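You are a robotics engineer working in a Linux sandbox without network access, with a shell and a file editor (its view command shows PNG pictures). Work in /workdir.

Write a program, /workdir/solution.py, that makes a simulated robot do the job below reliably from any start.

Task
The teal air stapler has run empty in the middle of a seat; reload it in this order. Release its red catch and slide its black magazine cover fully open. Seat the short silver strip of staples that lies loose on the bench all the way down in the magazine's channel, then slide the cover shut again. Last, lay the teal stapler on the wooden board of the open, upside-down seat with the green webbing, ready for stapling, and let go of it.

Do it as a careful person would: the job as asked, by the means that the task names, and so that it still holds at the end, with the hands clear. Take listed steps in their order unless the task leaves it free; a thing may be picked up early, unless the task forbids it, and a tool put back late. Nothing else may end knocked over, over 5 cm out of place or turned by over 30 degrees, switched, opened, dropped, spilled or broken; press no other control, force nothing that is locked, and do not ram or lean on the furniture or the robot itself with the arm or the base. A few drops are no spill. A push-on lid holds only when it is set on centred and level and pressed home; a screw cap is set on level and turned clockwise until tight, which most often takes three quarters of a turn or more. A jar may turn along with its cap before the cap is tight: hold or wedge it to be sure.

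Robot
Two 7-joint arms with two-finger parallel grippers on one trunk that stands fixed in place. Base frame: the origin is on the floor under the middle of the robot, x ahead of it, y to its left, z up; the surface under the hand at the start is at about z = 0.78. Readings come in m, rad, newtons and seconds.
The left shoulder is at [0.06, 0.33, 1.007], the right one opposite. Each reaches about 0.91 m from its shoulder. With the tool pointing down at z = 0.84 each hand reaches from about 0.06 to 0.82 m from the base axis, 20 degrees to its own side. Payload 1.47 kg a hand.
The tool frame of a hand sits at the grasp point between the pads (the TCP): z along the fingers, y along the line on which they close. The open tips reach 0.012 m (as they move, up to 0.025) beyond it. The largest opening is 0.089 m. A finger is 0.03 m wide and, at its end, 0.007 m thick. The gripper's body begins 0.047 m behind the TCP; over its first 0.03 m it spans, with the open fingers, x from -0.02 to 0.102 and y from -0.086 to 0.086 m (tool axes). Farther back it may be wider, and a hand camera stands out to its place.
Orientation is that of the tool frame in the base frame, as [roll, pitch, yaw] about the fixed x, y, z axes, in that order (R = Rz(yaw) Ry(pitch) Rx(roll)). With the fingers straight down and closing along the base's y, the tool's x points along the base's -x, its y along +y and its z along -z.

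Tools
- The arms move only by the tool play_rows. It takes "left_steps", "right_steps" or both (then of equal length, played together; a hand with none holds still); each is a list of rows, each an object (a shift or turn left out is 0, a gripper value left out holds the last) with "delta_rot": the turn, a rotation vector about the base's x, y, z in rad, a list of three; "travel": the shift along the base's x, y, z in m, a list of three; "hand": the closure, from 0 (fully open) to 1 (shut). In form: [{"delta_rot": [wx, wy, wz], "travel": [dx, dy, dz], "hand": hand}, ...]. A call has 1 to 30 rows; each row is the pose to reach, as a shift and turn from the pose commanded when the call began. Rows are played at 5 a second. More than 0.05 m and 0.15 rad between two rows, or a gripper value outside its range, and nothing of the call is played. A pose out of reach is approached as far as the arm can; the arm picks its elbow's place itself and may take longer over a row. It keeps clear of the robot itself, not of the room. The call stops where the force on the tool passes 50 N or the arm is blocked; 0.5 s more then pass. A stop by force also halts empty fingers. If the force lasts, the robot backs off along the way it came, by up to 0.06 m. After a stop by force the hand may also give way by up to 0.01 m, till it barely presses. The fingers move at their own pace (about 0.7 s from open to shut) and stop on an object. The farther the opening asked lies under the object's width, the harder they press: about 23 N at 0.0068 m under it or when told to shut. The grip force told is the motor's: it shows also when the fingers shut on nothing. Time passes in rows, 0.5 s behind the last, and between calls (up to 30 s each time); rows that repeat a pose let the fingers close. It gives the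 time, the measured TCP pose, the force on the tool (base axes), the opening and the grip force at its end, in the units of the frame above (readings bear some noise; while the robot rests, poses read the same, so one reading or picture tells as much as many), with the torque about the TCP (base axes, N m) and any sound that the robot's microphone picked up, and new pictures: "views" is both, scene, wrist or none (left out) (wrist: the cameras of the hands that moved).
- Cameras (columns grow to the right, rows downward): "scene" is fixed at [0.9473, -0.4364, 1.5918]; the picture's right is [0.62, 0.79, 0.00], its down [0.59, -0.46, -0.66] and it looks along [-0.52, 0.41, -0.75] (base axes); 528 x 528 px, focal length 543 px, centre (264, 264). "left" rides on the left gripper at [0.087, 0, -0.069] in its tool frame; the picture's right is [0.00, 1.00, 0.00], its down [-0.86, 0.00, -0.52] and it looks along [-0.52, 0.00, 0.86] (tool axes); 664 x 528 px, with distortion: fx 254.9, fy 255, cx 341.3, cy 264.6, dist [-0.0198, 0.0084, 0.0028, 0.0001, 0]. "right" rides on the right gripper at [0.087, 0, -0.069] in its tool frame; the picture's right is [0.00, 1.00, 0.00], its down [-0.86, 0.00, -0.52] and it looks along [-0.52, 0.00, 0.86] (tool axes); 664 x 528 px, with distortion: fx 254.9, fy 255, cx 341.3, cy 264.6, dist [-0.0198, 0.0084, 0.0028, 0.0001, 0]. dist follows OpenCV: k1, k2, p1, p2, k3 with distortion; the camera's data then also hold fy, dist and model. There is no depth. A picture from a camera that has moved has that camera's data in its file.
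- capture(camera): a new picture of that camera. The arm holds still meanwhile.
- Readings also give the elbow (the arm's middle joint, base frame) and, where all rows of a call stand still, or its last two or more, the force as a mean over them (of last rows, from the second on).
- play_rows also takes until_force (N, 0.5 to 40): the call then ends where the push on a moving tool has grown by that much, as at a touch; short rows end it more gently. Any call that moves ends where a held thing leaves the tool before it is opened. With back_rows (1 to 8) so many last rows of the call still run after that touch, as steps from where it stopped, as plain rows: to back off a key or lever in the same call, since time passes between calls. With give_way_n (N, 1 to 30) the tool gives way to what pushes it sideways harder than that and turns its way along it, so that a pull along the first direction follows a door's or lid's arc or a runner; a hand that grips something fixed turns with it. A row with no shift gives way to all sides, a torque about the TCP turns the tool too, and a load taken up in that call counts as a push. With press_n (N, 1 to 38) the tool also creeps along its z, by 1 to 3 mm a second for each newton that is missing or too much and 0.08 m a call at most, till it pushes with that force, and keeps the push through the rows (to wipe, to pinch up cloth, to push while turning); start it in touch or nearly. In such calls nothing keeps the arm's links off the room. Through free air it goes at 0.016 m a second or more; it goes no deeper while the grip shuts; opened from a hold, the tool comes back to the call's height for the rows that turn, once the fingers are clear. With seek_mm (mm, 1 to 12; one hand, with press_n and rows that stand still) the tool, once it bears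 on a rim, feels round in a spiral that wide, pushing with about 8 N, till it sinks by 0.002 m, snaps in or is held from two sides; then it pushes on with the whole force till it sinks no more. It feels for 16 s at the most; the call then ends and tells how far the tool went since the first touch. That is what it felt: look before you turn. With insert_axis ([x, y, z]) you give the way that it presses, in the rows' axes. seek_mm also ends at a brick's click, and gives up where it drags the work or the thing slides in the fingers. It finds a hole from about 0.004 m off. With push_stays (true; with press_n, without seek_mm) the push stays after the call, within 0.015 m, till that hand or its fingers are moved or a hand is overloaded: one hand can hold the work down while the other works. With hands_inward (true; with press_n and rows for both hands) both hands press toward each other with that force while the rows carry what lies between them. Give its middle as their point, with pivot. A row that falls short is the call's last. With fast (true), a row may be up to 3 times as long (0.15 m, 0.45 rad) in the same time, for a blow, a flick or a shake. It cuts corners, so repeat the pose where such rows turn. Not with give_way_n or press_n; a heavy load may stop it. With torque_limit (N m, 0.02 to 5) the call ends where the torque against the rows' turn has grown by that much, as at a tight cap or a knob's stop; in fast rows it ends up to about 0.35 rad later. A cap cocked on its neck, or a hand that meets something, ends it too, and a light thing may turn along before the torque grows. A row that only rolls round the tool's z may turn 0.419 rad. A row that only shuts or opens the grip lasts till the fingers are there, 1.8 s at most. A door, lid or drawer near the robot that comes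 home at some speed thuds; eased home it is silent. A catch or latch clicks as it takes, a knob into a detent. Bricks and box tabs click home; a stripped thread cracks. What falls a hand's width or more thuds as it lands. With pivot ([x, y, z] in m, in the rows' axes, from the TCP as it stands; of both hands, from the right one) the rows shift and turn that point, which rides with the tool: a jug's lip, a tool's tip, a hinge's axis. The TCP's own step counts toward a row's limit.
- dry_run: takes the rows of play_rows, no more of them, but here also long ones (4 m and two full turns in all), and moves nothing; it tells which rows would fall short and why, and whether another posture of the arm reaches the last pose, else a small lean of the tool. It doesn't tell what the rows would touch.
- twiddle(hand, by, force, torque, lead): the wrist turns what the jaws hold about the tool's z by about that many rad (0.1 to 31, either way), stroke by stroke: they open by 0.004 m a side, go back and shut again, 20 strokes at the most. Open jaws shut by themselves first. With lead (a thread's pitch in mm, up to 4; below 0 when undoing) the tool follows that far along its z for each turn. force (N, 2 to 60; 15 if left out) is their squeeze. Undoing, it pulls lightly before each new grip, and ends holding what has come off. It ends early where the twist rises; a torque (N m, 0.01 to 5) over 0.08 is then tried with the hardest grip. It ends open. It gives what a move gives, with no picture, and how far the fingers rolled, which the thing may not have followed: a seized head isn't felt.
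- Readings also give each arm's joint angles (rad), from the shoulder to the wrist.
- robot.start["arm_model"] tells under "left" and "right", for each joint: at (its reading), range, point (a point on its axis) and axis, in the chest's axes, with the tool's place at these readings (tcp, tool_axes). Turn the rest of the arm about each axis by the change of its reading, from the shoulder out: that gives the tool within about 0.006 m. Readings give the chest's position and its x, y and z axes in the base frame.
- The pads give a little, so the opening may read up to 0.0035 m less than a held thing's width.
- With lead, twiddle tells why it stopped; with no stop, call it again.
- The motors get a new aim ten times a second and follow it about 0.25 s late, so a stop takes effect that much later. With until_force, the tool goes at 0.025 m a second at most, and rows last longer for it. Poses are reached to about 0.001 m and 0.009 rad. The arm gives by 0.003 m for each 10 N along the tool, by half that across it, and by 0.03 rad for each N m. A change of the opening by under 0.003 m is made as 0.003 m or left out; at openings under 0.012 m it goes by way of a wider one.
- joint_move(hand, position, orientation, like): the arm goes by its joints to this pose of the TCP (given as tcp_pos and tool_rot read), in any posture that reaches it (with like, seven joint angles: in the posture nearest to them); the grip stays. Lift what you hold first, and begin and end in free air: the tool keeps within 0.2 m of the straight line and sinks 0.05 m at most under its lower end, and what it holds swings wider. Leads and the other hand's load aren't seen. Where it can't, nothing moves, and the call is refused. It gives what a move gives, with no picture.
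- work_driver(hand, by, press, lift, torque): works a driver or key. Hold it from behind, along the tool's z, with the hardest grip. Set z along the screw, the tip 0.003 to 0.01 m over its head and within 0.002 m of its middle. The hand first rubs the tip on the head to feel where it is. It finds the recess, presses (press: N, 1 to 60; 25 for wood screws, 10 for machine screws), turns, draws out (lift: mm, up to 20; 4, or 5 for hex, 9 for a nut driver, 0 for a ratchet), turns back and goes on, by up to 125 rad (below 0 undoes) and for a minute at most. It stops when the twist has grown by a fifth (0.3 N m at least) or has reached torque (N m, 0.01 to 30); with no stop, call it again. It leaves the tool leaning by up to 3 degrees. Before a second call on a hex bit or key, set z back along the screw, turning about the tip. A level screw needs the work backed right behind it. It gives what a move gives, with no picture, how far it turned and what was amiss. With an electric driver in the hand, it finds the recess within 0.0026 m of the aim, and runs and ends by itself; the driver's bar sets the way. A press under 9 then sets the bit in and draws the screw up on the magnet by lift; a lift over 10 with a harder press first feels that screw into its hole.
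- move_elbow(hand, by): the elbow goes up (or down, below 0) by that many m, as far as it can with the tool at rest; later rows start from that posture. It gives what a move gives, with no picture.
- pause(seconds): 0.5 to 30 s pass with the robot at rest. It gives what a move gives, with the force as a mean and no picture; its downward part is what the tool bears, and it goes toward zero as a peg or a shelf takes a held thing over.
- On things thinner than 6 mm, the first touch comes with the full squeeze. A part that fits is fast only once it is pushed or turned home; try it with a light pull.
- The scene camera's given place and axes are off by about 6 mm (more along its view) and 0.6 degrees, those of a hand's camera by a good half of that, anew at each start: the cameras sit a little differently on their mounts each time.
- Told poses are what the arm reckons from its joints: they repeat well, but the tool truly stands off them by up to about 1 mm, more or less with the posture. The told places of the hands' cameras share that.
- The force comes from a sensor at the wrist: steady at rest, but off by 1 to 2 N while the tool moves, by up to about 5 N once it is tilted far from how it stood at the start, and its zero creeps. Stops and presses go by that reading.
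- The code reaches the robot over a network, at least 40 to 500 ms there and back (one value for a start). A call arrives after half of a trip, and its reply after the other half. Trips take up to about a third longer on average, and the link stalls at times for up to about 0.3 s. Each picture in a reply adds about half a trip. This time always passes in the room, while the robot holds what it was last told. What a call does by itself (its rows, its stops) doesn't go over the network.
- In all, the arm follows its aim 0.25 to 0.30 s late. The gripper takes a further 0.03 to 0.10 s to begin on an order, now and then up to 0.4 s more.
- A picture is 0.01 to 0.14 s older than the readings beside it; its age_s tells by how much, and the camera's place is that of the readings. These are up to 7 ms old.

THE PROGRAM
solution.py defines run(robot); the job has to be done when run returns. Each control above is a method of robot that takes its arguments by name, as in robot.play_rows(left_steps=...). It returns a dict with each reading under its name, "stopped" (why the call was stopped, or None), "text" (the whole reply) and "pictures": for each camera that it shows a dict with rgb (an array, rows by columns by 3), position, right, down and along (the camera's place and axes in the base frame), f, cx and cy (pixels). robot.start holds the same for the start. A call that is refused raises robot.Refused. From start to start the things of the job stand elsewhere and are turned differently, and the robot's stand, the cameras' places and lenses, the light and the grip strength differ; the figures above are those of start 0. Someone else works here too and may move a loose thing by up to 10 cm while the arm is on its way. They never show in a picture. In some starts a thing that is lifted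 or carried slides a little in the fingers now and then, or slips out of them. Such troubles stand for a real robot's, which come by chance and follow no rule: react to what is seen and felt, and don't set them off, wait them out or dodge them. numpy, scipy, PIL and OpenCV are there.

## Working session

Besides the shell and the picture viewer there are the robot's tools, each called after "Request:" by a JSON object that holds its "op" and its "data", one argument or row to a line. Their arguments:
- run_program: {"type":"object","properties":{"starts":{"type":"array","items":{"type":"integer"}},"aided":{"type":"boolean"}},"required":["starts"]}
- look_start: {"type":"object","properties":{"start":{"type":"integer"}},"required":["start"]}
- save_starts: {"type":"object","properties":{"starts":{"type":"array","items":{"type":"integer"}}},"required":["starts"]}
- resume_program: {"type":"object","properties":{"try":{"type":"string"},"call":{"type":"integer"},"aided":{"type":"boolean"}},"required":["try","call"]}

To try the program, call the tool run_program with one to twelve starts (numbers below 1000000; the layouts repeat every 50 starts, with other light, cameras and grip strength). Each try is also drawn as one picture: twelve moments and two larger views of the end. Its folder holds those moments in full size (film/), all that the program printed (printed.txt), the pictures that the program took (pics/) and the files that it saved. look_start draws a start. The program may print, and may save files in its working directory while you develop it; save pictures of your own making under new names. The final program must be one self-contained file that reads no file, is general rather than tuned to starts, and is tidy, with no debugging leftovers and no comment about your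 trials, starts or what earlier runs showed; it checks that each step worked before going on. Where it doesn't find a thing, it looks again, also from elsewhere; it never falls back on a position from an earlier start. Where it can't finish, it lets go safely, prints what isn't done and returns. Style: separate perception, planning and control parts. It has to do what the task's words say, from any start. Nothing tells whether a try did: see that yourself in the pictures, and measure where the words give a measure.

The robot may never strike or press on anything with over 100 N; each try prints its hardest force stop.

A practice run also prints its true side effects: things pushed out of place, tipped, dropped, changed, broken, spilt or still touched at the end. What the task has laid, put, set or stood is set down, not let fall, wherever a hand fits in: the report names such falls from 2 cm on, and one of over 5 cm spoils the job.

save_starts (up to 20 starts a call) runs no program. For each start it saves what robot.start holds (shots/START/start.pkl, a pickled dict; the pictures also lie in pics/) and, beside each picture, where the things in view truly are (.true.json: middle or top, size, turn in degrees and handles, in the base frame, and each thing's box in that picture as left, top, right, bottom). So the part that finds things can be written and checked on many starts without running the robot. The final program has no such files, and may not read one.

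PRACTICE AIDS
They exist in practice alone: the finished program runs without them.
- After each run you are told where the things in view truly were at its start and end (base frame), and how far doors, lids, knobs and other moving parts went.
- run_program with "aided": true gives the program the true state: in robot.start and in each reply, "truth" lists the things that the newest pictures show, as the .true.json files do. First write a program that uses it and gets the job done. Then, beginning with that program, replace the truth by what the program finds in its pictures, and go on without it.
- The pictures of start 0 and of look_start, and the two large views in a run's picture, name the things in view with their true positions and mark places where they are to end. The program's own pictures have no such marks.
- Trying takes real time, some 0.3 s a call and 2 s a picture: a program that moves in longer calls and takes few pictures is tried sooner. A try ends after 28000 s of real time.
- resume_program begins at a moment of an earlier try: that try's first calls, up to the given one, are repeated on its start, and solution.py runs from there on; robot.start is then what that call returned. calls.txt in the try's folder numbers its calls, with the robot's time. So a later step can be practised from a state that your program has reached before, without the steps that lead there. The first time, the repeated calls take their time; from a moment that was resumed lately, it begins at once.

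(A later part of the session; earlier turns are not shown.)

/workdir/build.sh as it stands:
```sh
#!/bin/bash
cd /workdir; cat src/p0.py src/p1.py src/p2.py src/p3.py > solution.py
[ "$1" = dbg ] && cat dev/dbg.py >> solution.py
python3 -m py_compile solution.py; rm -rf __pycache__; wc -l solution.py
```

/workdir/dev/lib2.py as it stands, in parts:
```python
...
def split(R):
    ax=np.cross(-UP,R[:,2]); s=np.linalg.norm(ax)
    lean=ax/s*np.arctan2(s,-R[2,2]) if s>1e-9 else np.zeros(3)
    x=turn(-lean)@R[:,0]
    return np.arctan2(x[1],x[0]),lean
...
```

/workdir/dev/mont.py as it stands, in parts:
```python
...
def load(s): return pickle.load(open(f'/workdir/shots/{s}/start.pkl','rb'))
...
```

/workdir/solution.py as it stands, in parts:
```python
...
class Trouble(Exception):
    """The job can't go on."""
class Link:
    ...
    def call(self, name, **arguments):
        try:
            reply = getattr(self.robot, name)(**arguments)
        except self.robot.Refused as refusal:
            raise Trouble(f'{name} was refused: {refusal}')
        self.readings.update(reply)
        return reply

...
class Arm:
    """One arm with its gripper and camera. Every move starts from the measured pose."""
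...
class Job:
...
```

Request:
{"op": "run_program", "data": {
  "starts": [11,12,15,16,17,18,20,21,22,23,25,26],
  "aided": true
}}

```text
start 11: the program ran to its end; ended at 287 s after 133 calls; force stops 0; side effects: none; picture: runs/020_start11/film.png
truly, at the start (base frame, m): magazine cover middle [0.543, -0.262, 0.813], slid to 0.0 (shut 0.0, open 0.095); staple strip middle [0.66, -0.29, 0.783], turned -28.0 degrees; teal stapler magazine top [0.527, -0.212, 0.797], turned -72.0 degrees; air stapler middle [0.497, -0.287, 0.803], turned -72.0 degrees; board of the open seat top [0.574, 0.358, 0.85], turned -121.0 degrees; loose thread middle [0.47, 0.095, 0.781]; loose thread middle [0.578, 0.05, 0.781]; stapler trigger middle [0.497, -0.235, 0.803], turned to -0.0 degrees (shut 0.0, open 17.0); teal stapler catch middle [0.544, -0.343, 0.816], slid to -0.0 (shut 0.0, open 0.01); seat cover edge middle [0.569, 0.36, 0.841], its own corners [[0.505, 0.678, 0.882], [0.251, 0.263, 0.882], [0.64, 0.062, 0.885], [0.869, 0.438, 0.886]], 36% lying open; open seat middle [0.572, 0.355, 0.817], turned -121.0 degrees
truly, at the end (base frame, m): magazine cover middle [0.751, 0.313, 0.883], slid to 0.0 (shut 0.0, open 0.095); teal stapler magazine top [0.778, 0.358, 0.867], turned -120.0 degrees; air stapler middle [0.702, 0.33, 0.873], turned -120.0 degrees; board of the open seat top [0.574, 0.358, 0.85], turned -121.0 degrees; seat wadding middle [0.379, 0.471, 0.841], its own corners [[0.455, 0.62, 0.852], [0.281, 0.35, 0.854], [0.281, 0.293, 0.829], [0.493, 0.639, 0.829]], 86% lying open; seat cover edge middle [0.57, 0.361, 0.841], its own corners [[0.505, 0.678, 0.882], [0.248, 0.263, 0.881], [0.641, 0.063, 0.885], [0.869,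 0.438, 0.886]], 35% lying open; open seat middle [0.572, 0.355, 0.817], turned -121.0 degrees; teal stapler catch middle [0.683, 0.264, 0.886], slid to 0.01 (shut 0.0, open 0.01); stapler trigger middle [0.741, 0.365, 0.873], turned to -0.0 degrees (shut 0.0, open 17.0); loose thread middle [0.731, -0.413, 0.781]; seat standing on its edge middle [0.651, -0.782, 1.022], turned -57.0 degrees
truly, parts that move: magazine cover slides from 0 (shut) to 95 (open) mm: 0 at the start, 0 to 95 on the way, 0 at the end; stapler trigger turns from 0 (shut) to 17 (open) degrees: -0 at the start, -0 to -0 on the way, -0 at the end; teal stapler catch slides from 0 (shut) to 10 (open) mm: -0 at the start, -0 to 10 on the way, 10 at the end
Done: find the things.
Done: put the stapler where both hands reach it.
Done: release the catch.
Done: open the cover.
Done: seat the strip.
Done: shut the cover.
Done: lay the stapler on the board.

start 12: the program ran to its end; ended at 280 s after 137 calls; force stops 0; side effects: none; picture: runs/020_start12/film.png
truly, at the start (base frame, m): magazine cover middle [0.556, -0.294, 0.813], slid to 0.0 (shut 0.0, open 0.095); staple strip middle [0.66, -0.34, 0.783], turned -28.0 degrees; teal stapler magazine top [0.57, -0.243, 0.797], turned -106.0 degrees; air stapler middle [0.504, -0.289, 0.803], turned -106.0 degrees; board of the open seat top [0.574, 0.308, 0.85], turned -121.0 degrees; teal stapler catch middle [0.512, -0.361, 0.816], slid to -0.0 (shut 0.0, open 0.01); loose thread middle [0.469, 0.045, 0.781]; loose thread middle [0.578, 0.0, 0.781]; stapler trigger middle [0.532, -0.245, 0.803], turned to -0.0 degrees (shut 0.0, open 17.0); seat cover edge middle [0.569, 0.31, 0.841], its own corners [[0.505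, 0.628, 0.882], [0.251, 0.213, 0.882], [0.64, 0.012, 0.885], [0.869, 0.388, 0.886]], 36% lying open; open seat middle [0.572, 0.305, 0.817], turned -121.0 degrees; loose thread middle [0.731, -0.463, 0.781]
truly, at the end (base frame, m): magazine cover middle [0.753, 0.26, 0.883], slid to 0.0 (shut 0.0, open 0.095); teal stapler magazine top [0.78, 0.305, 0.867], turned -121.0 degrees; air stapler middle [0.704, 0.277, 0.873], turned -121.0 degrees; board of the open seat top [0.574, 0.308, 0.85], turned -121.0 degrees; seat wadding middle [0.379, 0.421, 0.841], its own corners [[0.455, 0.57, 0.852], [0.281, 0.3, 0.854], [0.281, 0.243, 0.829], [0.492, 0.589, 0.829]], 86% lying open; seat cover edge middle [0.571, 0.313, 0.84], its own corners [[0.505, 0.628, 0.882], [0.249, 0.214, 0.881], [0.642, 0.017, 0.885], [0.869, 0.388, 0.886]], 38% lying open; open seat middle [0.572, 0.305, 0.817], turned -121.0 degrees; teal stapler catch middle [0.685, 0.211, 0.886], slid to 0.01 (shut 0.0, open 0.01); stapler trigger middle [0.743, 0.312, 0.873], turned to -0.0 degrees (shut 0.0, open 17.0)
truly, parts that move: magazine cover slides from 0 (shut) to 95 (open) mm: 0 at the start, 0 to 95 on the way, 0 at the end; teal stapler catch slides from 0 (shut) to 10 (open) mm: -0 at the start, -0 to 10 on the way, 10 at the end; stapler trigger turns from 0 (shut) to 17 (open) degrees: -0 at the start, -0 to -0 on the way, -0 at the end
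Done: find the things.
Done: put the stapler where both hands reach it.
Done: release the catch.
Done: open the cover.
Done: seat the strip.
Done: shut the cover.
Done: lay the stapler on the board.

start 15: the program ran to its end; ended at 278 s after 143 calls; force stops 0; side effects: none; picture: runs/020_start15/film.png
truly, at the start (base frame, m): magazine cover middle [0.503, -0.3, 0.813], slid to 0.0 (shut 0.0, open 0.095); staple strip middle [0.66, -0.34, 0.783], turned -28.0 degrees; teal stapler magazine top [0.555, -0.3, 0.797], turned -179.0 degrees; air stapler middle [0.493, -0.249, 0.803], turned -179.0 degrees; board of the open seat top [0.574, 0.308, 0.85], turned -121.0 degrees; teal stapler catch middle [0.426, -0.277, 0.816], slid to -0.0 (shut 0.0, open 0.01); loose thread middle [0.469, 0.045, 0.781]; loose thread middle [0.578, 0.0, 0.781]; stapler trigger middle [0.542, -0.264, 0.803], turned to -0.0 degrees (shut 0.0, open 17.0); seat cover edge middle [0.569, 0.31, 0.841], its own corners [[0.505, 0.628, 0.882], [0.251, 0.213, 0.882], [0.64, 0.012, 0.885], [0.869, 0.388, 0.886]], 36% lying open; open seat middle [0.572, 0.305, 0.817], turned -121.0 degrees; loose thread middle [0.731, -0.463, 0.781]
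truly, at the end (base frame, m): magazine cover middle [0.754, 0.261, 0.883], slid to 0.0 (shut 0.0, open 0.095); teal stapler magazine top [0.781, 0.307, 0.867], turned -121.0 degrees; air stapler middle [0.706, 0.279, 0.873], turned -121.0 degrees; board of the open seat top [0.574, 0.308, 0.85], turned -121.0 degrees; seat wadding middle [0.379, 0.421, 0.841], its own corners [[0.455, 0.57, 0.852], [0.281, 0.3, 0.854], [0.281, 0.243, 0.829], [0.492, 0.589, 0.829]], 86% lying open; seat cover edge middle [0.568, 0.309, 0.84], its own corners [[0.505, 0.628, 0.882], [0.253, 0.213, 0.882], [0.637, 0.017, 0.885], [0.869, 0.388, 0.886]], 38% lying open; open seat middle [0.572, 0.305, 0.817], turned -121.0 degrees; teal stapler catch middle [0.686, 0.213, 0.886], slid to 0.01 (shut 0.0, open 0.01); stapler trigger middle [0.745, 0.314, 0.873], turned to -0.0 degrees (shut 0.0, open 17.0)
truly, parts that move: magazine cover slides from 0 (shut) to 95 (open) mm: 0 at the start, 0 to 95 on the way, 0 at the end; teal stapler catch slides from 0 (shut) to 10 (open) mm: -0 at the start, -0 to 10 on the way, 10 at the end; stapler trigger turns from 0 (shut) to 17 (open) degrees: -0 at the start, -0 to -0 on the way, -0 at the end
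Done: find the things.
The stapler slipped out of the hand.
Done: put the stapler where both hands reach it.
Done: release the catch.
Done: open the cover.
Done: seat the strip.
Done: shut the cover.
Done: lay the stapler on the board.

start 16: the program ran to its end; ended at 280 s after 127 calls; force stops 0; side effects: none; picture: runs/020_start16/film.png
truly, at the start (base frame, m): magazine cover middle [0.469, -0.386, 0.813], slid to 0.0 (shut 0.0, open 0.095); staple strip middle [0.61, -0.34, 0.783], turned -28.0 degrees; teal stapler magazine top [0.506, -0.35, 0.797], turned -136.0 degrees; air stapler middle [0.426, -0.356, 0.803], turned -136.0 degrees; board of the open seat top [0.524, 0.308, 0.85], turned -121.0 degrees; teal stapler catch middle [0.397, -0.422, 0.816], slid to -0.0 (shut 0.0, open 0.01); loose thread middle [0.419, 0.045, 0.781]; loose thread middle [0.528, 0.0, 0.781]; stapler trigger middle [0.473, -0.333, 0.803], turned to -0.0 degrees (shut 0.0, open 17.0); seat standing on its edge middle [0.601, -0.832, 1.022], turned -57.0 degrees; loose thread middle [0.681, -0.463, 0.781]; seat cover edge middle [0.519, 0.31, 0.841], its own corners [[0.455, 0.628, 0.882], [0.201, 0.213, 0.882], [0.59, 0.012, 0.885], [0.819, 0.388, 0.886]], 36% lying open
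truly, at the end (base frame, m): magazine cover middle [0.702, 0.264, 0.883], slid to 0.0 (shut 0.0, open 0.095); teal stapler magazine top [0.729, 0.31, 0.867], turned -121.0 degrees; air stapler middle [0.653, 0.282, 0.873], turned -121.0 degrees; board of the open seat top [0.524, 0.308, 0.85], turned -121.0 degrees; seat wadding middle [0.329, 0.421, 0.841], its own corners [[0.405, 0.57, 0.852], [0.231, 0.3, 0.854], [0.231, 0.243, 0.829], [0.443, 0.589, 0.829]], 86% lying open; seat cover edge middle [0.518, 0.309, 0.84], its own corners [[0.455, 0.628, 0.882], [0.207, 0.213, 0.883], [0.582, 0.016, 0.883], [0.819, 0.388, 0.886]], 41% lying open; open seat middle [0.522, 0.305, 0.817], turned -121.0 degrees; teal stapler catch middle [0.634, 0.216, 0.886], slid to 0.01 (shut 0.0, open 0.01); stapler trigger middle [0.692, 0.317, 0.873], turned to -0.0 degrees (shut 0.0, open 17.0); loose thread middle [0.681, -0.463, 0.781]; flat screwdriver middle [0.717, -0.374, 0.791], turned 132.0 degrees; seat standing on its edge middle [0.601, -0.832, 1.022], turned -57.0 degrees; air hose middle [0.384, -0.124, 0.712]
truly, parts that move: magazine cover slides from 0 (shut) to 95 (open) mm: 0 at the start, 0 to 95 on the way, 0 at the end; teal stapler catch slides from 0 (shut) to 10 (open) mm: -0 at the start, -0 to 10 on the way, 10 at the end; stapler trigger turns from 0 (shut) to 17 (open) degrees: -0 at the start, -0 to -0 on the way, -0 at the end
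Done: find the things.
Done: put the stapler where both hands reach it.
Done: release the catch.
Done: open the cover.
Done: seat the strip.
Done: shut the cover.
Done: lay the stapler on the board.

start 17: the program ran to its end; ended at 282 s after 131 calls; force stops 0; side effects: none; picture: runs/020_start17/film.png
truly, at the start (base frame, m): magazine cover middle [0.558, -0.27, 0.813], slid to 0.0 (shut 0.0, open 0.095); staple strip middle [0.66, -0.34, 0.783], turned -28.0 degrees; teal stapler magazine top [0.554, -0.217, 0.797], turned -85.0 degrees; air stapler middle [0.508, -0.283, 0.803], turned -85.0 degrees; board of the open seat top [0.574, 0.308, 0.85], turned -121.0 degrees; loose thread middle [0.469, 0.045, 0.781]; teal stapler catch middle [0.541, -0.348, 0.816], slid to -0.0 (shut 0.0, open 0.01); loose thread middle [0.578, 0.0, 0.781]; stapler trigger middle [0.52, -0.233, 0.803], turned to -0.0 degrees (shut 0.0, open 17.0); seat cover edge middle [0.569, 0.31, 0.841], its own corners [[0.505, 0.628, 0.882], [0.251, 0.213, 0.882], [0.64, 0.012, 0.885], [0.869, 0.388, 0.886]], 36% lying open; open seat middle [0.572, 0.305, 0.817], turned -121.0 degrees; loose thread middle [0.731, -0.463, 0.781]; loose thread middle [0.799, 0.095, 0.781]; flat screwdriver middle [0.767, -0.374, 0.791], turned 132.0 degrees; seat wadding middle [0.379, 0.421, 0.841], its own corners [[0.455, 0.57, 0.852], [0.281, 0.3, 0.854], [0.281, 0.243, 0.829], [0.493, 0.589, 0.829]], 86% lying open; seat standing on its edge middle [0.651, -0.832, 1.022], turned -57.0 degrees
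truly, at the end (base frame, m): magazine cover middle [0.752, 0.265, 0.883], slid to -0.0 (shut 0.0, open 0.095); teal stapler magazine top [0.779, 0.31, 0.867], turned -120.0 degrees; air stapler middle [0.703, 0.282, 0.873], turned -120.0 degrees; board of the open seat top [0.574, 0.308, 0.85], turned -121.0 degrees; seat wadding middle [0.379, 0.421, 0.841], its own corners [[0.455, 0.57, 0.852], [0.281, 0.3, 0.854], [0.281, 0.243, 0.829], [0.493, 0.589, 0.829]], 86% lying open; seat cover edge middle [0.57, 0.312, 0.841], its own corners [[0.505, 0.628, 0.882], [0.248, 0.213, 0.881], [0.641, 0.013, 0.885], [0.869, 0.388, 0.886]], 35% lying open; open seat middle [0.572, 0.305, 0.817], turned -121.0 degrees; teal stapler catch middle [0.684, 0.216, 0.886], slid to 0.01 (shut 0.0, open 0.01); stapler trigger middle [0.742, 0.317, 0.873], turned to -0.0 degrees (shut 0.0, open 17.0)
truly, parts that move: magazine cover slides from 0 (shut) to 95 (open) mm: 0 at the start, 0 to 95 on the way, -0 at the end; teal stapler catch slides from 0 (shut) to 10 (open) mm: -0 at the start, -0 to 10 on the way, 10 at the end; stapler trigger turns from 0 (shut) to 17 (open) degrees: -0 at the start, -0 to -0 on the way, -0 at the end
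Done: find the things.
Done: put the stapler where both hands reach it.
Done: release the catch.
Done: open the cover.
Done: seat the strip.
Done: shut the cover.
Done: lay the stapler on the board.

start 18: the program ran to its end; ended at 302 s after 133 calls; force stops 0; side effects: none; picture: runs/020_start18/film.png
truly, at the start (base frame, m): magazine cover middle [0.548, -0.302, 0.813], slid to 0.0 (shut 0.0, open 0.095); staple strip middle [0.71, -0.34, 0.783], turned -28.0 degrees; teal stapler magazine top [0.599, -0.291, 0.797], turned -168.0 degrees; air stapler middle [0.528, -0.254, 0.803], turned -168.0 degrees; board of the open seat top [0.624, 0.308, 0.85], turned -121.0 degrees; teal stapler catch middle [0.468, -0.294, 0.816], slid to -0.0 (shut 0.0, open 0.01); loose thread middle [0.519, 0.045, 0.781]; stapler trigger middle [0.58, -0.259, 0.803], turned to -0.0 degrees (shut 0.0, open 17.0); loose thread middle [0.628, 0.0, 0.781]; seat cover edge middle [0.619, 0.31, 0.841], its own corners [[0.555, 0.628, 0.882], [0.301, 0.213, 0.882], [0.69, 0.012, 0.885], [0.919, 0.388, 0.886]], 36% lying open; open seat middle [0.622, 0.305, 0.817], turned -121.0 degrees; loose thread middle [0.781, -0.463, 0.781]
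truly, at the end (base frame, m): magazine cover middle [0.801, 0.263, 0.883], slid to 0.0 (shut 0.0, open 0.095); teal stapler magazine top [0.828, 0.308, 0.867], turned -121.0 degrees; air stapler middle [0.753, 0.281, 0.873], turned -121.0 degrees; board of the open seat top [0.624, 0.308, 0.85], turned -121.0 degrees; seat wadding middle [0.429, 0.421, 0.841], its own corners [[0.505, 0.57, 0.852], [0.331, 0.3, 0.854], [0.331, 0.243, 0.829], [0.542, 0.589, 0.829]], 86% lying open; seat cover edge middle [0.619, 0.31, 0.84], its own corners [[0.555, 0.628, 0.882], [0.3, 0.213, 0.881], [0.688, 0.019, 0.885], [0.919, 0.388, 0.886]], 36% lying open; open seat middle [0.622, 0.305, 0.817], turned -121.0 degrees; teal stapler catch middle [0.732, 0.215, 0.886], slid to 0.01 (shut 0.0, open 0.01); stapler trigger middle [0.792, 0.316, 0.873], turned to -0.0 degrees (shut 0.0, open 17.0)
truly, parts that move: magazine cover slides from 0 (shut) to 95 (open) mm: 0 at the start, 0 to 95 on the way, 0 at the end; teal stapler catch slides from 0 (shut) to 10 (open) mm: -0 at the start, -0 to 10 on the way, 10 at the end; stapler trigger turns from 0 (shut) to 17 (open) degrees: -0 at the start, -0 to -0 on the way, -0 at the end
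Done: find the things.
Done: put the stapler where both hands reach it.
Done: release the catch.
Done: open the cover.
Done: seat the strip.
Done: shut the cover.
Done: lay the stapler on the board.

start 20: the program ran to its end; ended at 288 s after 132 calls; force stops 0; side effects: none; picture: runs/020_start20/film.png
truly, at the start (base frame, m): magazine cover middle [0.488, -0.351, 0.813], slid to 0.0 (shut 0.0, open 0.095); staple strip middle [0.66, -0.39, 0.783], turned -28.0 degrees; teal stapler magazine top [0.497, -0.299, 0.797], turned -100.0 degrees; air stapler middle [0.436, -0.352, 0.803], turned -100.0 degrees; board of the open seat top [0.574, 0.258, 0.85], turned -121.0 degrees; loose thread middle [0.469, -0.005, 0.781]; loose thread middle [0.578, -0.05, 0.781]; teal stapler catch middle [0.452, -0.422, 0.816], slid to -0.0 (shut 0.0, open 0.01); stapler trigger middle [0.46, -0.305, 0.803], turned to -0.0 degrees (shut 0.0, open 17.0); seat cover edge middle [0.569, 0.26, 0.841], its own corners [[0.505, 0.578, 0.882], [0.251, 0.163, 0.882], [0.64, -0.038, 0.885], [0.869, 0.338, 0.886]], 36% lying open; open seat middle [0.572, 0.255, 0.817], turned -121.0 degrees; loose thread middle [0.799, 0.045, 0.781]; seat wadding middle [0.379, 0.371, 0.841], its own corners [[0.455, 0.52, 0.852], [0.281, 0.25, 0.854], [0.281, 0.193, 0.829], [0.492, 0.539, 0.829]], 86% lying open
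truly, at the end (base frame, m): magazine cover middle [0.75, 0.214, 0.883], slid to 0.0 (shut 0.0, open 0.095); teal stapler magazine top [0.777, 0.259, 0.867], turned -121.0 degrees; air stapler middle [0.702, 0.232, 0.873], turned -121.0 degrees; board of the open seat top [0.574, 0.258, 0.85], turned -121.0 degrees; seat wadding middle [0.379, 0.371, 0.841], its own corners [[0.455, 0.52, 0.852], [0.281, 0.25, 0.854], [0.281, 0.193, 0.829], [0.492, 0.539, 0.829]], 86% lying open; seat cover edge middle [0.569, 0.26, 0.84], its own corners [[0.505, 0.578, 0.882], [0.249, 0.163, 0.881], [0.641, -0.03, 0.885], [0.869, 0.338, 0.886]], 36% lying open; open seat middle [0.572, 0.255, 0.817], turned -121.0 degrees; teal stapler catch middle [0.682, 0.166, 0.886], slid to 0.01 (shut 0.0, open 0.01); stapler trigger middle [0.74, 0.267, 0.873], turned to -0.0 degrees (shut 0.0, open 17.0); air hose middle [0.428, -0.161, 0.705]
truly, parts that move: magazine cover slides from 0 (shut) to 95 (open) mm: 0 at the start, 0 to 95 on the way, 0 at the end; teal stapler catch slides from 0 (shut) to 10 (open) mm: -0 at the start, -0 to 10 on the way, 10 at the end; stapler trigger turns from 0 (shut) to 17 (open) degrees: -0 at the start, -0 to -0 on the way, -0 at the end
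Done: find the things.
Done: put the stapler where both hands reach it.
Done: release the catch.
Done: open the cover.
Done: seat the strip.
Done: shut the cover.
Done: lay the stapler on the board.

start 21: the program ran to its end; ended at 312 s after 158 calls; force stops 0; side effects: none; picture: runs/020_start21/film.png
truly, at the start (base frame, m): magazine cover middle [0.548, -0.29, 0.813], slid to 0.0 (shut 0.0, open 0.095); staple strip middle [0.66, -0.29, 0.783], turned -28.0 degrees; teal stapler magazine top [0.56, -0.238, 0.797], turned -103.0 degrees; air stapler middle [0.496, -0.287, 0.803], turned -103.0 degrees; board of the open seat top [0.574, 0.358, 0.85], turned -121.0 degrees; loose thread middle [0.469, 0.095, 0.781]; loose thread middle [0.578, 0.05, 0.781]; teal stapler catch middle [0.507, -0.359, 0.816], slid to -0.0 (shut 0.0, open 0.01); stapler trigger middle [0.523, -0.242, 0.803], turned to -0.0 degrees (shut 0.0, open 17.0); seat cover edge middle [0.569, 0.36, 0.841], its own corners [[0.505, 0.678, 0.882], [0.251, 0.263, 0.882], [0.64, 0.062, 0.885], [0.869, 0.438, 0.886]], 36% lying open; open seat middle [0.572, 0.355, 0.817], turned -121.0 degrees
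truly, at the end (base frame, m): magazine cover middle [0.753, 0.314, 0.883], slid to 0.0001 (shut 0.0, open 0.095); teal stapler magazine top [0.78, 0.359, 0.867], turned -121.0 degrees; air stapler middle [0.704, 0.332, 0.873], turned -121.0 degrees; board of the open seat top [0.574, 0.358, 0.85], turned -121.0 degrees; seat wadding middle [0.379, 0.471, 0.841], its own corners [[0.455, 0.62, 0.852], [0.281, 0.35, 0.854], [0.281, 0.293, 0.829], [0.492, 0.639, 0.829]], 86% lying open; seat cover edge middle [0.571, 0.363, 0.84], its own corners [[0.505, 0.678, 0.882], [0.249, 0.264, 0.881], [0.642, 0.066, 0.885], [0.869, 0.438, 0.886]], 38% lying open; open seat middle [0.572, 0.355, 0.817], turned -121.0 degrees; teal stapler catch middle [0.689, 0.263, 0.886], slid to 0.0046 (shut 0.0, open 0.01); stapler trigger middle [0.743, 0.366, 0.873], turned to -0.0 degrees (shut 0.0, open 17.0); loose thread middle [0.731, -0.413, 0.781]; seat standing on its edge middle [0.652, -0.782, 1.022], turned -57.0 degrees
truly, parts that move: magazine cover slides from 0 (shut) to 95 (open) mm: 0 at the start, 0 to 95 on the way, 0.1 at the end; teal stapler catch slides from 0 (shut) to 10 (open) mm: -0 at the start, -0 to 10 on the way, 4.6 at the end; stapler trigger turns from 0 (shut) to 17 (open) degrees: -0 at the start, -0 to -0 on the way, -0 at the end
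Done: find the things.
Done: put the stapler where both hands reach it.
Done: release the catch.
Done: open the cover.
Done: seat the strip.
Done: shut the cover.
The stapler slipped out of the hand.
The stapler slipped out of the hand.
Done: lay the stapler on the board.

start 22: the program ran to its end; ended at 275 s after 134 calls; force stops 0; side effects: none; picture: runs/020_start22/film.png
truly, at the start (base frame, m): magazine cover middle [0.629, -0.319, 0.813], slid to 0.0 (shut 0.0, open 0.095); staple strip middle [0.71, -0.39, 0.783], turned -28.0 degrees; teal stapler magazine top [0.628, -0.266, 0.797], turned -89.0 degrees; air stapler middle [0.579, -0.329, 0.803], turned -89.0 degrees; board of the open seat top [0.624, 0.258, 0.85], turned -121.0 degrees; loose thread middle [0.519, -0.005, 0.781]; loose thread middle [0.628, -0.05, 0.781]; teal stapler catch middle [0.607, -0.395, 0.816], slid to -0.0 (shut 0.0, open 0.01); seat cover edge middle [0.619, 0.26, 0.841], its own corners [[0.555, 0.578, 0.882], [0.301, 0.163, 0.882], [0.69, -0.038, 0.885], [0.919, 0.338, 0.886]], 36% lying open; stapler trigger middle [0.593, -0.279, 0.803], turned to -0.0 degrees (shut 0.0, open 17.0); open seat middle [0.622, 0.255, 0.817], turned -121.0 degrees
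truly, at the end (base frame, m): magazine cover middle [0.805, 0.213, 0.883], slid to 0.0 (shut 0.0, open 0.095); teal stapler magazine top [0.832, 0.259, 0.867], turned -120.0 degrees; air stapler middle [0.757, 0.231, 0.873], turned -120.0 degrees; board of the open seat top [0.624, 0.258, 0.85], turned -121.0 degrees; seat wadding middle [0.429, 0.371, 0.841], its own corners [[0.505, 0.52, 0.852], [0.331, 0.25, 0.854], [0.331, 0.193, 0.829], [0.542, 0.539, 0.829]], 86% lying open; seat cover edge middle [0.62, 0.262, 0.841], its own corners [[0.555, 0.578, 0.882], [0.298, 0.163, 0.881], [0.692, -0.037, 0.885], [0.919, 0.338, 0.886]], 35% lying open; open seat middle [0.622, 0.255, 0.817], turned -121.0 degrees; air hose middle [0.477, -0.153, 0.716]; teal stapler catch middle [0.738, 0.164, 0.886], slid to 0.01 (shut 0.0, open 0.01); stapler trigger middle [0.795, 0.266, 0.873], turned to -0.0 degrees (shut 0.0, open 17.0)
truly, parts that move: magazine cover slides from 0 (shut) to 95 (open) mm: 0 at the start, 0 to 95 on the way, 0 at the end; teal stapler catch slides from 0 (shut) to 10 (open) mm: -0 at the start, -0 to 10 on the way, 10 at the end; stapler trigger turns from 0 (shut) to 17 (open) degrees: -0 at the start, -0 to -0 on the way, -0 at the end
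Done: find the things.
Done: put the stapler where both hands reach it.
Done: release the catch.
Done: open the cover.
Done: seat the strip.
Done: shut the cover.
Done: lay the stapler on the board.

start 23: the program ran to its end; ended at 255 s after 130 calls; force stops 0; side effects: none; picture: runs/020_start23/film.png
truly, at the start (base frame, m): magazine cover middle [0.554, -0.276, 0.813], slid to 0.0 (shut 0.0, open 0.095); staple strip middle [0.66, -0.34, 0.783], turned -28.0 degrees; teal stapler magazine top [0.578, -0.229, 0.797], turned -117.0 degrees; air stapler middle [0.504, -0.261, 0.803], turned -117.0 degrees; board of the open seat top [0.574, 0.308, 0.85], turned -121.0 degrees; loose thread middle [0.469, 0.045, 0.781]; loose thread middle [0.578, 0.0, 0.781]; teal stapler catch middle [0.497, -0.332, 0.816], slid to -0.0 (shut 0.0, open 0.01); seat cover edge middle [0.569, 0.31, 0.841], its own corners [[0.505, 0.628, 0.882], [0.251, 0.213, 0.882], [0.64, 0.012, 0.885], [0.869, 0.388, 0.886]], 36% lying open; open seat middle [0.572, 0.305, 0.817], turned -121.0 degrees; stapler trigger middle [0.541, -0.224, 0.803], turned to -0.0 degrees (shut 0.0, open 17.0); seat wadding middle [0.379, 0.421, 0.841], its own corners [[0.455, 0.57, 0.852], [0.281, 0.3, 0.854], [0.281, 0.243, 0.829], [0.493, 0.589, 0.829]], 86% lying open
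truly, at the end (base frame, m): magazine cover middle [0.753, 0.265, 0.883], slid to 0.0 (shut 0.0, open 0.095); teal stapler magazine top [0.78, 0.31, 0.867], turned -121.0 degrees; air stapler middle [0.705, 0.283, 0.873], turned -121.0 degrees; board of the open seat top [0.574, 0.308, 0.85], turned -121.0 degrees; seat wadding middle [0.379, 0.421, 0.841], its own corners [[0.455, 0.57, 0.852], [0.281, 0.3, 0.854], [0.281, 0.243, 0.829], [0.493, 0.589, 0.829]], 86% lying open; seat cover edge middle [0.571, 0.312, 0.84], its own corners [[0.505, 0.628, 0.882], [0.249, 0.214, 0.881], [0.642, 0.018, 0.885], [0.869, 0.388, 0.886]], 38% lying open; open seat middle [0.572, 0.305, 0.817], turned -121.0 degrees; teal stapler catch middle [0.685, 0.217, 0.886], slid to 0.01 (shut 0.0, open 0.01); stapler trigger middle [0.743, 0.317, 0.873], turned to -0.0 degrees (shut 0.0, open 17.0); loose thread middle [0.731, -0.463, 0.781]
truly, parts that move: magazine cover slides from 0 (shut) to 95 (open) mm: 0 at the start, 0 to 95 on the way, 0 at the end; teal stapler catch slides from 0 (shut) to 10 (open) mm: -0 at the start, -0 to 10 on the way, 10 at the end; stapler trigger turns from 0 (shut) to 17 (open) degrees: -0 at the start, -0 to -0 on the way, -0 at the end
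Done: find the things.
Done: put the stapler where both hands reach it.
Done: release the catch.
Done: open the cover.
Done: seat the strip.
Done: shut the cover.
Done: lay the stapler on the board.

start 25: the program ran to its end; ended at 277 s after 131 calls; force stops 0; side effects: none; picture: runs/020_start25/film.png
truly, at the start (base frame, m): magazine cover middle [0.452, -0.283, 0.813], slid to 0.0 (shut 0.0, open 0.095); staple strip middle [0.61, -0.34, 0.783], turned -28.0 degrees; teal stapler magazine top [0.481, -0.24, 0.797], turned -124.0 degrees; air stapler middle [0.404, -0.263, 0.803], turned -124.0 degrees; board of the open seat top [0.524, 0.308, 0.85], turned -121.0 degrees; teal stapler catch middle [0.389, -0.334, 0.816], slid to -0.0 (shut 0.0, open 0.01); loose thread middle [0.419, 0.045, 0.781]; stapler trigger middle [0.444, -0.23, 0.803], turned to -0.0 degrees (shut 0.0, open 17.0); loose thread middle [0.528, 0.0, 0.781]; loose thread middle [0.681, -0.463, 0.781]; flat screwdriver middle [0.717, -0.374, 0.791], turned 132.0 degrees; seat cover edge middle [0.519, 0.31, 0.841], its own corners [[0.455, 0.628, 0.882], [0.201, 0.213, 0.882], [0.59, 0.012, 0.885], [0.819, 0.388, 0.886]], 36% lying open; open seat middle [0.522, 0.305, 0.817], turned -121.0 degrees; seat standing on its edge middle [0.602, -0.832, 1.022], turned -57.0 degrees
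truly, at the end (base frame, m): magazine cover middle [0.703, 0.261, 0.883], slid to 0.0 (shut 0.0, open 0.095); teal stapler magazine top [0.73, 0.306, 0.867], turned -121.0 degrees; air stapler middle [0.655, 0.28, 0.873], turned -121.0 degrees; board of the open seat top [0.524, 0.308, 0.85], turned -121.0 degrees; seat wadding middle [0.329, 0.421, 0.841], its own corners [[0.405, 0.57, 0.852], [0.231, 0.3, 0.854], [0.231, 0.243, 0.829], [0.442, 0.589, 0.829]], 86% lying open; seat cover edge middle [0.518, 0.309, 0.839], its own corners [[0.455, 0.628, 0.882], [0.208, 0.212, 0.883], [0.582, 0.016, 0.883], [0.819, 0.388, 0.886]], 41% lying open; open seat middle [0.522, 0.305, 0.817], turned -121.0 degrees; teal stapler catch middle [0.635, 0.213, 0.886], slid to 0.01 (shut 0.0, open 0.01); stapler trigger middle [0.694, 0.314, 0.873], turned to -0.0 degrees (shut 0.0, open 17.0); flat screwdriver middle [0.717, -0.374, 0.791], turned 132.0 degrees; seat standing on its edge middle [0.602, -0.832, 1.022], turned -57.0 degrees
truly, parts that move: magazine cover slides from 0 (shut) to 95 (open) mm: 0 at the start, 0 to 95 on the way, 0 at the end; teal stapler catch slides from 0 (shut) to 10 (open) mm: -0 at the start, -0 to 10 on the way, 10 at the end; stapler trigger turns from 0 (shut) to 17 (open) degrees: -0 at the start, -0 to -0 on the way, -0 at the end
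Done: find the things.
Done: put the stapler where both hands reach it.
Done: release the catch.
Done: open the cover.
Done: seat the strip.
Done: shut the cover.
Done: lay the stapler on the board.

start 26: the program ran to its end; ended at 310 s after 135 calls; force stops 0; side effects: none; picture: runs/020_start26/film.png
truly, at the start (base frame, m): magazine cover middle [0.464, -0.272, 0.813], slid to 0.0 (shut 0.0, open 0.095); staple strip middle [0.61, -0.34, 0.783], turned -28.0 degrees; teal stapler magazine top [0.487, -0.224, 0.797], turned -116.0 degrees; air stapler middle [0.414, -0.258, 0.803], turned -116.0 degrees; board of the open seat top [0.524, 0.308, 0.85], turned -121.0 degrees; loose thread middle [0.419, 0.045, 0.781]; loose thread middle [0.528, 0.0, 0.781]; teal stapler catch middle [0.41, -0.33, 0.816], slid to -0.0 (shut 0.0, open 0.01); stapler trigger middle [0.45, -0.22, 0.803], turned to -0.0 degrees (shut 0.0, open 17.0); seat cover edge middle [0.519, 0.31, 0.841], its own corners [[0.455, 0.628, 0.882], [0.201, 0.213, 0.882], [0.59, 0.012, 0.885], [0.819, 0.388, 0.886]], 36% lying open; open seat middle [0.522, 0.305, 0.817], turned -121.0 degrees
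truly, at the end (base frame, m): magazine cover middle [0.701, 0.26, 0.883], slid to -0.0 (shut 0.0, open 0.095); teal stapler magazine top [0.729, 0.305, 0.867], turned -121.0 degrees; air stapler middle [0.653, 0.279, 0.873], turned -121.0 degrees; board of the open seat top [0.524, 0.308, 0.85], turned -121.0 degrees; seat wadding middle [0.329, 0.421, 0.841], its own corners [[0.405, 0.57, 0.852], [0.231, 0.3, 0.854], [0.231, 0.243, 0.829], [0.443, 0.589, 0.829]], 86% lying open; seat cover edge middle [0.518, 0.309, 0.84], its own corners [[0.455, 0.628, 0.882], [0.203, 0.213, 0.882], [0.586, 0.016, 0.885], [0.819, 0.388, 0.886]], 38% lying open; open seat middle [0.522, 0.305, 0.817], turned -121.0 degrees; teal stapler catch middle [0.633, 0.213, 0.886], slid to 0.01 (shut 0.0, open 0.01); stapler trigger middle [0.692, 0.313, 0.873], turned to -0.0 degrees (shut 0.0, open 17.0); loose thread middle [0.681, -0.463, 0.781]; flat screwdriver middle [0.717, -0.374, 0.791], turned 132.0 degrees; seat standing on its edge middle [0.601, -0.832, 1.022], turned -57.0 degrees
truly, parts that move: magazine cover slides from 0 (shut) to 95 (open) mm: 0 at the start, 0 to 95 on the way, -0 at the end; teal stapler catch slides from 0 (shut) to 10 (open) mm: -0 at the start, -0 to 10 on the way, 10 at the end; stapler trigger turns from 0 (shut) to 17 (open) degrees: -0 at the start, -0 to -0 on the way, -0 at the end
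Done: find the things.
Done: put the stapler where both hands reach it.
Done: release the catch.
Done: open the cover.
Done: seat the strip.
Done: shut the cover.
Done: lay the stapler on the board.
```

```bash
cd /workdir; cp solution.py dev/v1_dbg.py; python3 dev/tr.py 020 | grep -v "in_channel ((-0.05.*'tilt': 90\|turn_to\|droop_in_hand ((-\?[0-9]\.\|push_knob.*TOUCH \['heard: thud"
```

```text
== 020_start11
   42.8 inspect play r [0.4182, -0.1563, 0.9597] h-17 w53.8 F [-0.6, -0.6, 0.1]  ['right hand OOR: row 20 (row 20: joint 6, 7 at its end (1 is at the shoulder); short by ']
   43.8 inspect play r [0.4173, -0.1577, 0.9669] h-17 w53.8 F [-0.4, -0.3, 0.0]  ['right hand OOR: row 1 (row 1: joint 6, 7 at its end (1 is at the shoulder); short by 0.']
   48.1 inspect join r [0.4596, -0.1646, 1.0099] h-90 w53.8 F [-0.1, 0.0, 0.0]
== 020_start12
== 020_start15
   30.1 shift_stapler play r [0.4518, -0.1509, 0.8566] h65 w0.0 F [-0.1, 0.4, 0.1] stopped in row 12 (right hand): the held thing left the tool; the comm
== 020_start16
== 020_start17
== 020_start18
== 020_start20
== 020_start21
  248.8 carry_to_board play l [0.4198, -0.1426, 0.8573] h-92 w0.0 F [-0.2, 0.4, 0.4] stopped in row 6 (left hand): the held thing left the tool; the comman
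  269.0 carry_to_board play l [0.4227, -0.1436, 0.9677] h-91 w0.0 F [-0.5, 0.3, 0.6] stopped in row 7 (left hand): the held thing left the tool; the comman ['heard: thud']
== 020_start22
@251       droop_in_hand ((10.0), 0)
== 020_start23
== 020_start25
== 020_start26
```

```bash
cd /workdir && python3 dev/tr.py 020_start21 244 312 | cut -c1-200 | grep -v take_stapler; python3 dev/tr.py 020_start11 22 50 -q | cut -c1-170; grep -h "left the tool" runs/020_start21/*.txt | head -3 | cut -c1-400
```

```text
== 020_start21
 248.8 carry_to_board play l [0.4198, -0.1426, 0.8573] h-92 w0.0 F [-0.2, 0.4, 0.4] stopped in row 6 (left hand): the held thing left the tool; the comman
 250.5 lost_stapler play l [0.3952, -0.1418, 0.9011] h-92 w0.0 F [-0.3, 0.1, 0.8]
 252.0 lost_stapler play l [0.3944, -0.1417, 1.0103] h-92 w0.0 F [-0.2, 0.3, 0.6]
 253.6 lost_stapler play l [0.3944, -0.1417, 1.0094] h-92 w88.8 F [-0.2, 0.4, 0.6]
      stapler True [ 0.4522 -0.1836  0.78  ] -90.2 cover 0.4 catch 2.0 ([24, 36, 20, 48], [26, 36, 35, 60]) ('TRUE', [0.451, -0.184, 0.803], -91.0, 0, 0.0003, 0.01)
      stapler True [ 0.4519 -0.1832  0.78  ] -91.2 cover None catch 8.0 ([24, 34, 43, 0], [25, 34, 58, 0]) ('TRUE', [0.451, -0.184, 0.803], -91.0, 0, 0.0003, 0.01)
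 266.6 carry_to_board play l [0.423, -0.1422, 0.8567] h-91 w36.0 F [-0.2, 0.4, -8.9]
 269.0 carry_to_board play l [0.4227, -0.1436, 0.9677] h-91 w0.0 F [-0.5, 0.3, 0.6] stopped in row 7 (left hand): the held thing left the tool; the comman ['heard: thud']
 270.6 lost_stapler play l [0.3973, -0.1429, 1.0109] h-91 w0.0 F [-0.3, 0.3, 0.6]
 271.5 lost_stapler play l [0.3976, -0.1429, 1.0107] h-91 w0.0 F [-0.2, 0.3, 0.6]
 273.0 lost_stapler play l [0.3975, -0.1429, 1.0107] h-91 w88.8 F [-0.2, 0.3, 0.5]
      stapler True [ 0.4608 -0.1863  0.78  ] -82.3 cover 0.2 catch 4.2 ([25, 36, 35, 45], [27, 36, 35, 57]) ('TRUE', [0.46, -0.186, 0.803], -83.0, 0, 0.0001, 0.0046)
      stapler True [ 0.4603 -0.1861  0.78  ] -83.2 cover None catch 2.6 ([25, 34, 58, 0], [25, 34, 58, 0]) ('TRUE', [0.46, -0.186, 0.803], -83.0, 0, 0.0001, 0.0046)
 286.1 carry_to_board play l [0.426, -0.1488, 0.8551] h-83 w36.0 F [-0.6, 0.3, -8.9]
 288.3 carry_to_board play l [0.4264, -0.1501, 0.9671] h-83 w36.0 F [-0.2, 0.2, -9.0]
      droop_in_hand ((3.5), 1)
 294.3 carry_to_board play l [0.6968, 0.3818, 0.9642] h-120 w36.0 F [-1.2, -1.2, -9.7]
 296.0 set_stapler_down play l [0.6977, 0.381, 0.9285] h-120 w36.0 F [-0.5, -0.3, -9.0]
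 300.3 set_stapler_down play l [0.698, 0.383, 0.8891] h-120 w36.0 F [1.0, -0.7, -4.4] TOUCH
 301.9 let_go_of_stapler play l [0.6982, 0.3832, 0.8896] h-120 w46.4 F [-0.2, 0.2, 0.3]
 303.4 let_go_of_stapler play l [0.6778, 0.3938, 0.9274] h-120 w46.4 F [-0.1, 0.1, 0.0]
 304.8 let_go_of_stapler play l [0.6429, 0.414, 0.9965] h-120 w46.4 F [0.0, 0.4, 0.3]
 305.7 inspect play l [0.6347, 0.402, 0.999] h-120 w46.4 F [-0.1, 0.2, 0.3]
      stapler True [0.704 0.332 0.85 ] -120.5 cover 0.1 catch 4.4 ([24, 36, 35, 46], [26, 36, 35, 57]) ('TRUE', [0.704, 0.332, 0.873], -121.0, 0, 0.0001, 0.0046)
 311.5 park play l [0.4208, 0.4005, 1.0605] h0 w46.4 F [0.1, 0.2, 0.2]

== 020_start11
  23.6 take_stapler play r [0.4567, -0.2595, 0.817] h107 w35.8 F [-0.6, -0.1, 1.8] q [0.5, 0.0, -0.6, 2.8, -0.7, -0.3, -1.2]
  25.9 shift_stapler play r [0.4561, -0.2591, 0.8562] h107 w35.8 F [-0.1, -0.5, -9.5] q [0.4, -0.0, -0.4, 2.4, -2.5, -0.3, 0.6]
  29.7 shift_stapler play r [0.4205, -0.1397, 0.8565] h91 w35.8 F [0.3, -1.3, -9.3] q [-1.1, -0.7, 1.4, 2.4, -2.1, -0.5, 1.1]
  33.8 set_stapler_down play r [0.4199, -0.1398, 0.8171] h90 w35.8 F [-0.5, -1.1, -5.7] q [-1.2, -0.6, 1.6, 2.5, -2.0, -0.3, 1.0] TOUCH
  35.0 let_go_of_stapler play r [0.421, -0.1401, 0.8174] h90 w46.4 F [0.1, -1.1, 0.2] q [-1.2, -0.6, 1.6, 2.5, -2.0, -0.3, 1.0]
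  36.6 let_go_of_stapler play r [0.3979, -0.1408, 0.856] h90 w46.4 F [0.2, -1.2, -0.1] q [-1.0, -0.7, 1.4, 2.5, -2.0, -0.5, 1.1]
  38.0 let_go_of_stapler play r [0.3574, -0.1403, 0.9245] h90 w46.4 F [0.4, -0.9, -0.3] q [-0.8, -0.9, 1.1, 2.5, -2.2, -0.8, 1.3]
  42.8 inspect play r [0.4182, -0.1563, 0.9597] h-17 w53.8 F [-0.6, -0.6, 0.1] q [-1.8, -1.1, 1.4, 1.7, -2.2, -1.7, 3.1]  ['right hand OOR: row 20 (row 20: joint 6, 7 at 
  43.8 inspect play r [0.4173, -0.1577, 0.9669] h-17 w53.8 F [-0.4, -0.3, 0.0] q [-1.8, -1.1, 1.4, 1.7, -2.2, -1.7, 3.1]  ['right hand OOR: row 1 (row 1: joint 6, 7 at it
  48.1 inspect join r [0.4596, -0.1646, 1.0099] h-90 w53.8 F [-0.1, 0.0, 0.0] q [0.3, -0.2, 0.1, 2.1, 0.0, 1.2, 1.9]
  49.4 inspect play r [0.4599, -0.1654, 0.96] h-90 w53.8 F [-0.1, -0.2, 0.2] q [0.3, -0.1, 0.1, 2.2, 0.0, 1.1, 1.9]
      stapler True [ 0.4503 -0.1778  0.78  ] -89.8 cover -0.2 catch 0.1 ([34, 39, 33, 50], [34, 39, 33, 54]) ('TRUE', [0.451, -0.178, 0.803], -90.0, 0, 0.0, 0.0)
 248.8 carry_to_board play l [0.4198, -0.1426, 0.8573] h-92 w0.0 F [-0.2, 0.4, 0.4] q [0.6, 0.4, 0.5, 1.9, -1.0, 0.8, 0.1] stopped in row 6 (left hand): the held thing left the tool; the comman 
 269.0 carry_to_board play l [0.4227, -0.1436, 0.9677] h-91 w0.0 F [-0.5, 0.3, 0.6] q [0.6, 0.3, 0.5, 1.8, -0.8, 0.9, -0.1] stopped in row 7 (left hand): the held thing left the tool; the comman ['heard: thud']
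```

```bash
cd /workdir && cat > dev/moved.py <<'E'
import sys,glob,re,numpy as np
for d in sorted(glob.glob('/workdir/runs/'+sys.argv[1]+'*')):
    try: T=open(d+'/trace.txt').read()
    except Exception: continue
    s=int(d.split('start')[-1])
    import json
    try: tr={t['name']:t for t in json.load(open(glob.glob('/workdir/shots/%d/pics/*scene.true.json'%(s%50))[0]))}
    except Exception as e: tr=None
    st=[eval(x) for x in re.findall(r"\('TRUE', (\[[^]]*\])",T)]
    fs=[(eval(a),eval(b)) for a,b in re.findall(r"fit_strip \(\((\[[^]]*\]), [-\d.]+\), \((\[[^]]*\])",T)]
    d1=np.subtract(st[0],tr['air stapler']['centre'])[:2] if tr else None
    d2=np.subtract(fs[-1][1],tr['staple strip']['centre'])[:2] if fs and tr and 'staple strip' in tr else None
    print(d.split('/')[-1],'stapler moved',d1 is not None and (d1*1000).round(),'strip moved',d2 is not None and (d2*1000).round(),'strip err',fs and (np.subtract(*fs[-1])[:2]*1000).round(1),len(fs))
E
ls shots/0 shots/0/pics; python3 dev/moved.py 0[12][0789]
```

```text
shots/0:
pics
start.pkl

shots/0/pics:
000_left.json
000_left.png
000_left.true.json
000_right.json
000_right.png
000_right.true.json
000_scene.json
000_scene.png
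000_scene.true.json
017_start13 stapler moved False strip moved False strip err [-0.7  0.7] 2
017_start14 stapler moved False strip moved False strip err [-0.1 -0.2] 2
017_start3 stapler moved False strip moved False strip err [-0.2  0.4] 2
017_start6 stapler moved False strip moved False strip err [] 0
018_start19 stapler moved False strip moved False strip err [-0.3 -0.4] 2
018_start24 stapler moved False strip moved False strip err [ 0.9 -0.6] 2
018_start6 stapler moved False strip moved False strip err [] 0
018_start7 stapler moved False strip moved False strip err [0.6 0.9] 2
019_start1 stapler moved False strip moved False strip err [-0.3 -2. ] 2
019_start10 stapler moved False strip moved False strip err [0.9 1.9] 2
019_start2 stapler moved False strip moved False strip err [-0.6  0.9] 2
019_start4 stapler moved False strip moved False strip err [-0.7 -0.3] 2
019_start5 stapler moved False strip moved False strip err [-0.5  0.6] 2
019_start6 stapler moved False strip moved False strip err [-0.9 -0.9] 2
019_start8 stapler moved False strip moved False strip err [0.7 0.2] 2
019_start9 stapler moved False strip moved False strip err [-0.4 -0.2] 2
020_start11 stapler moved False strip moved False strip err [-0.5  0.1] 2
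020_start12 stapler moved False strip moved False strip err [ 0.2 -1.6] 2
020_start15 stapler moved False strip moved False strip err [-0.6 -1. ] 2
020_start16 stapler moved False strip moved False strip err [0.5 0.6] 2
020_start17 stapler moved False strip moved False strip err [ 0.3 -1. ] 2
020_start18 stapler moved False strip moved False strip err [-0.9 -1. ] 2
020_start20 stapler moved False strip moved False strip err [-0.5  0.2] 2
020_start21 stapler moved False strip moved False strip err [-0.5 -0.3] 2
020_start22 stapler moved False strip moved False strip err [-0.8 -0.9] 2
020_start23 stapler moved False strip moved False strip err [-0.6 -0.6] 2
020_start25 stapler moved False strip moved False strip err [-0.8 -0.2] 2
020_start26 stapler moved False strip moved False strip err [ 0.5 -2.3] 2
```

```bash
cd /workdir && cat dev/mont.py | head -20; sed -i 's#^    try: tr=.*#    import mont\n    try: tr=mont.truth(s%50)#' dev/moved.py && python3 dev/moved.py 0[12][0789] | cut -c1-80 | grep -v 'moved \[-\?[ 01]*\. *-\?[ 01]*\.\] strip moved \[-\?[ 01]*\. *-\?[ 01]*\.\]'
```

```text
import pickle,sys,json,numpy as np,cv2
def load(s): return pickle.load(open(f'/workdir/shots/{s}/start.pkl','rb'))
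def truth(s):
    T={}
    for c in ('scene','left','right'):
        for t in json.load(open(f'/workdir/shots/{s}/pics/000_{c}.true.json'))['things']:
            T.setdefault(t['name'],t)
    return T
if __name__=='__main__':
    cam=sys.argv[1]; ss=list(map(int,sys.argv[2:]))
    ims=[]
    for s in ss:
        im=load(s)['pictures'][cam]['rgb'][:,:,::-1].copy()
        cv2.putText(im,str(s),(5,25),0,0.9,(0,255,255),2); ims.append(im)
    n=3
    while len(ims)%n: ims.append(ims[0]*0)
    cv2.imwrite('/workdir/dev/m.png',np.vstack([np.hstack(ims[i:i+n]) for i in range(0,len(ims),n)]))
017_start6 stapler moved [0. 0.] strip moved False strip err [] 0
018_start6 stapler moved [0. 0.] strip moved False strip err [] 0
```

```bash
cd /workdir && cat > dev/x_caps.py <<'E'

_setop=Arm.set_opening
_feel=Arm.feel
def _snap(arm,tag):
    for a in ('left','right'):
        p=arm.link.call('capture',camera=a)['pictures'][a]
        _pk.dump(dict(pic=p,read={k:v for k,v in arm.link.readings.items() if k!='pictures'},truth=dict(_T),mount=_J[0].left.mount if a=='left' else _J[0].right.mount),open('d_%s_%s.pkl'%(tag,a),'wb'))
_J=[]
_ho=Job.hand_over
def _ho2(self,depth):
    _J[:]=[self]; _snap(self.right,'picked')
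    def feel(arm,*a,**k):
        _snap(arm,'before'); return _feel(arm,*a,**k)
    Arm.feel=feel
    r=_ho(self,depth); Arm.feel=_feel
    _snap(self.left,'taken')
    raise Trouble('enough')
Job.hand_over=_ho2
E
./build.sh dbg; sed -e "s/mount=_J\[0\].left.mount if a=='left' else _J\[0\].right.mount/mount=(_J[0].left.mount if a=='left' else _J[0].right.mount).offset/" dev/x_caps.py >> solution.py
```

```text
1364 solution.py
```

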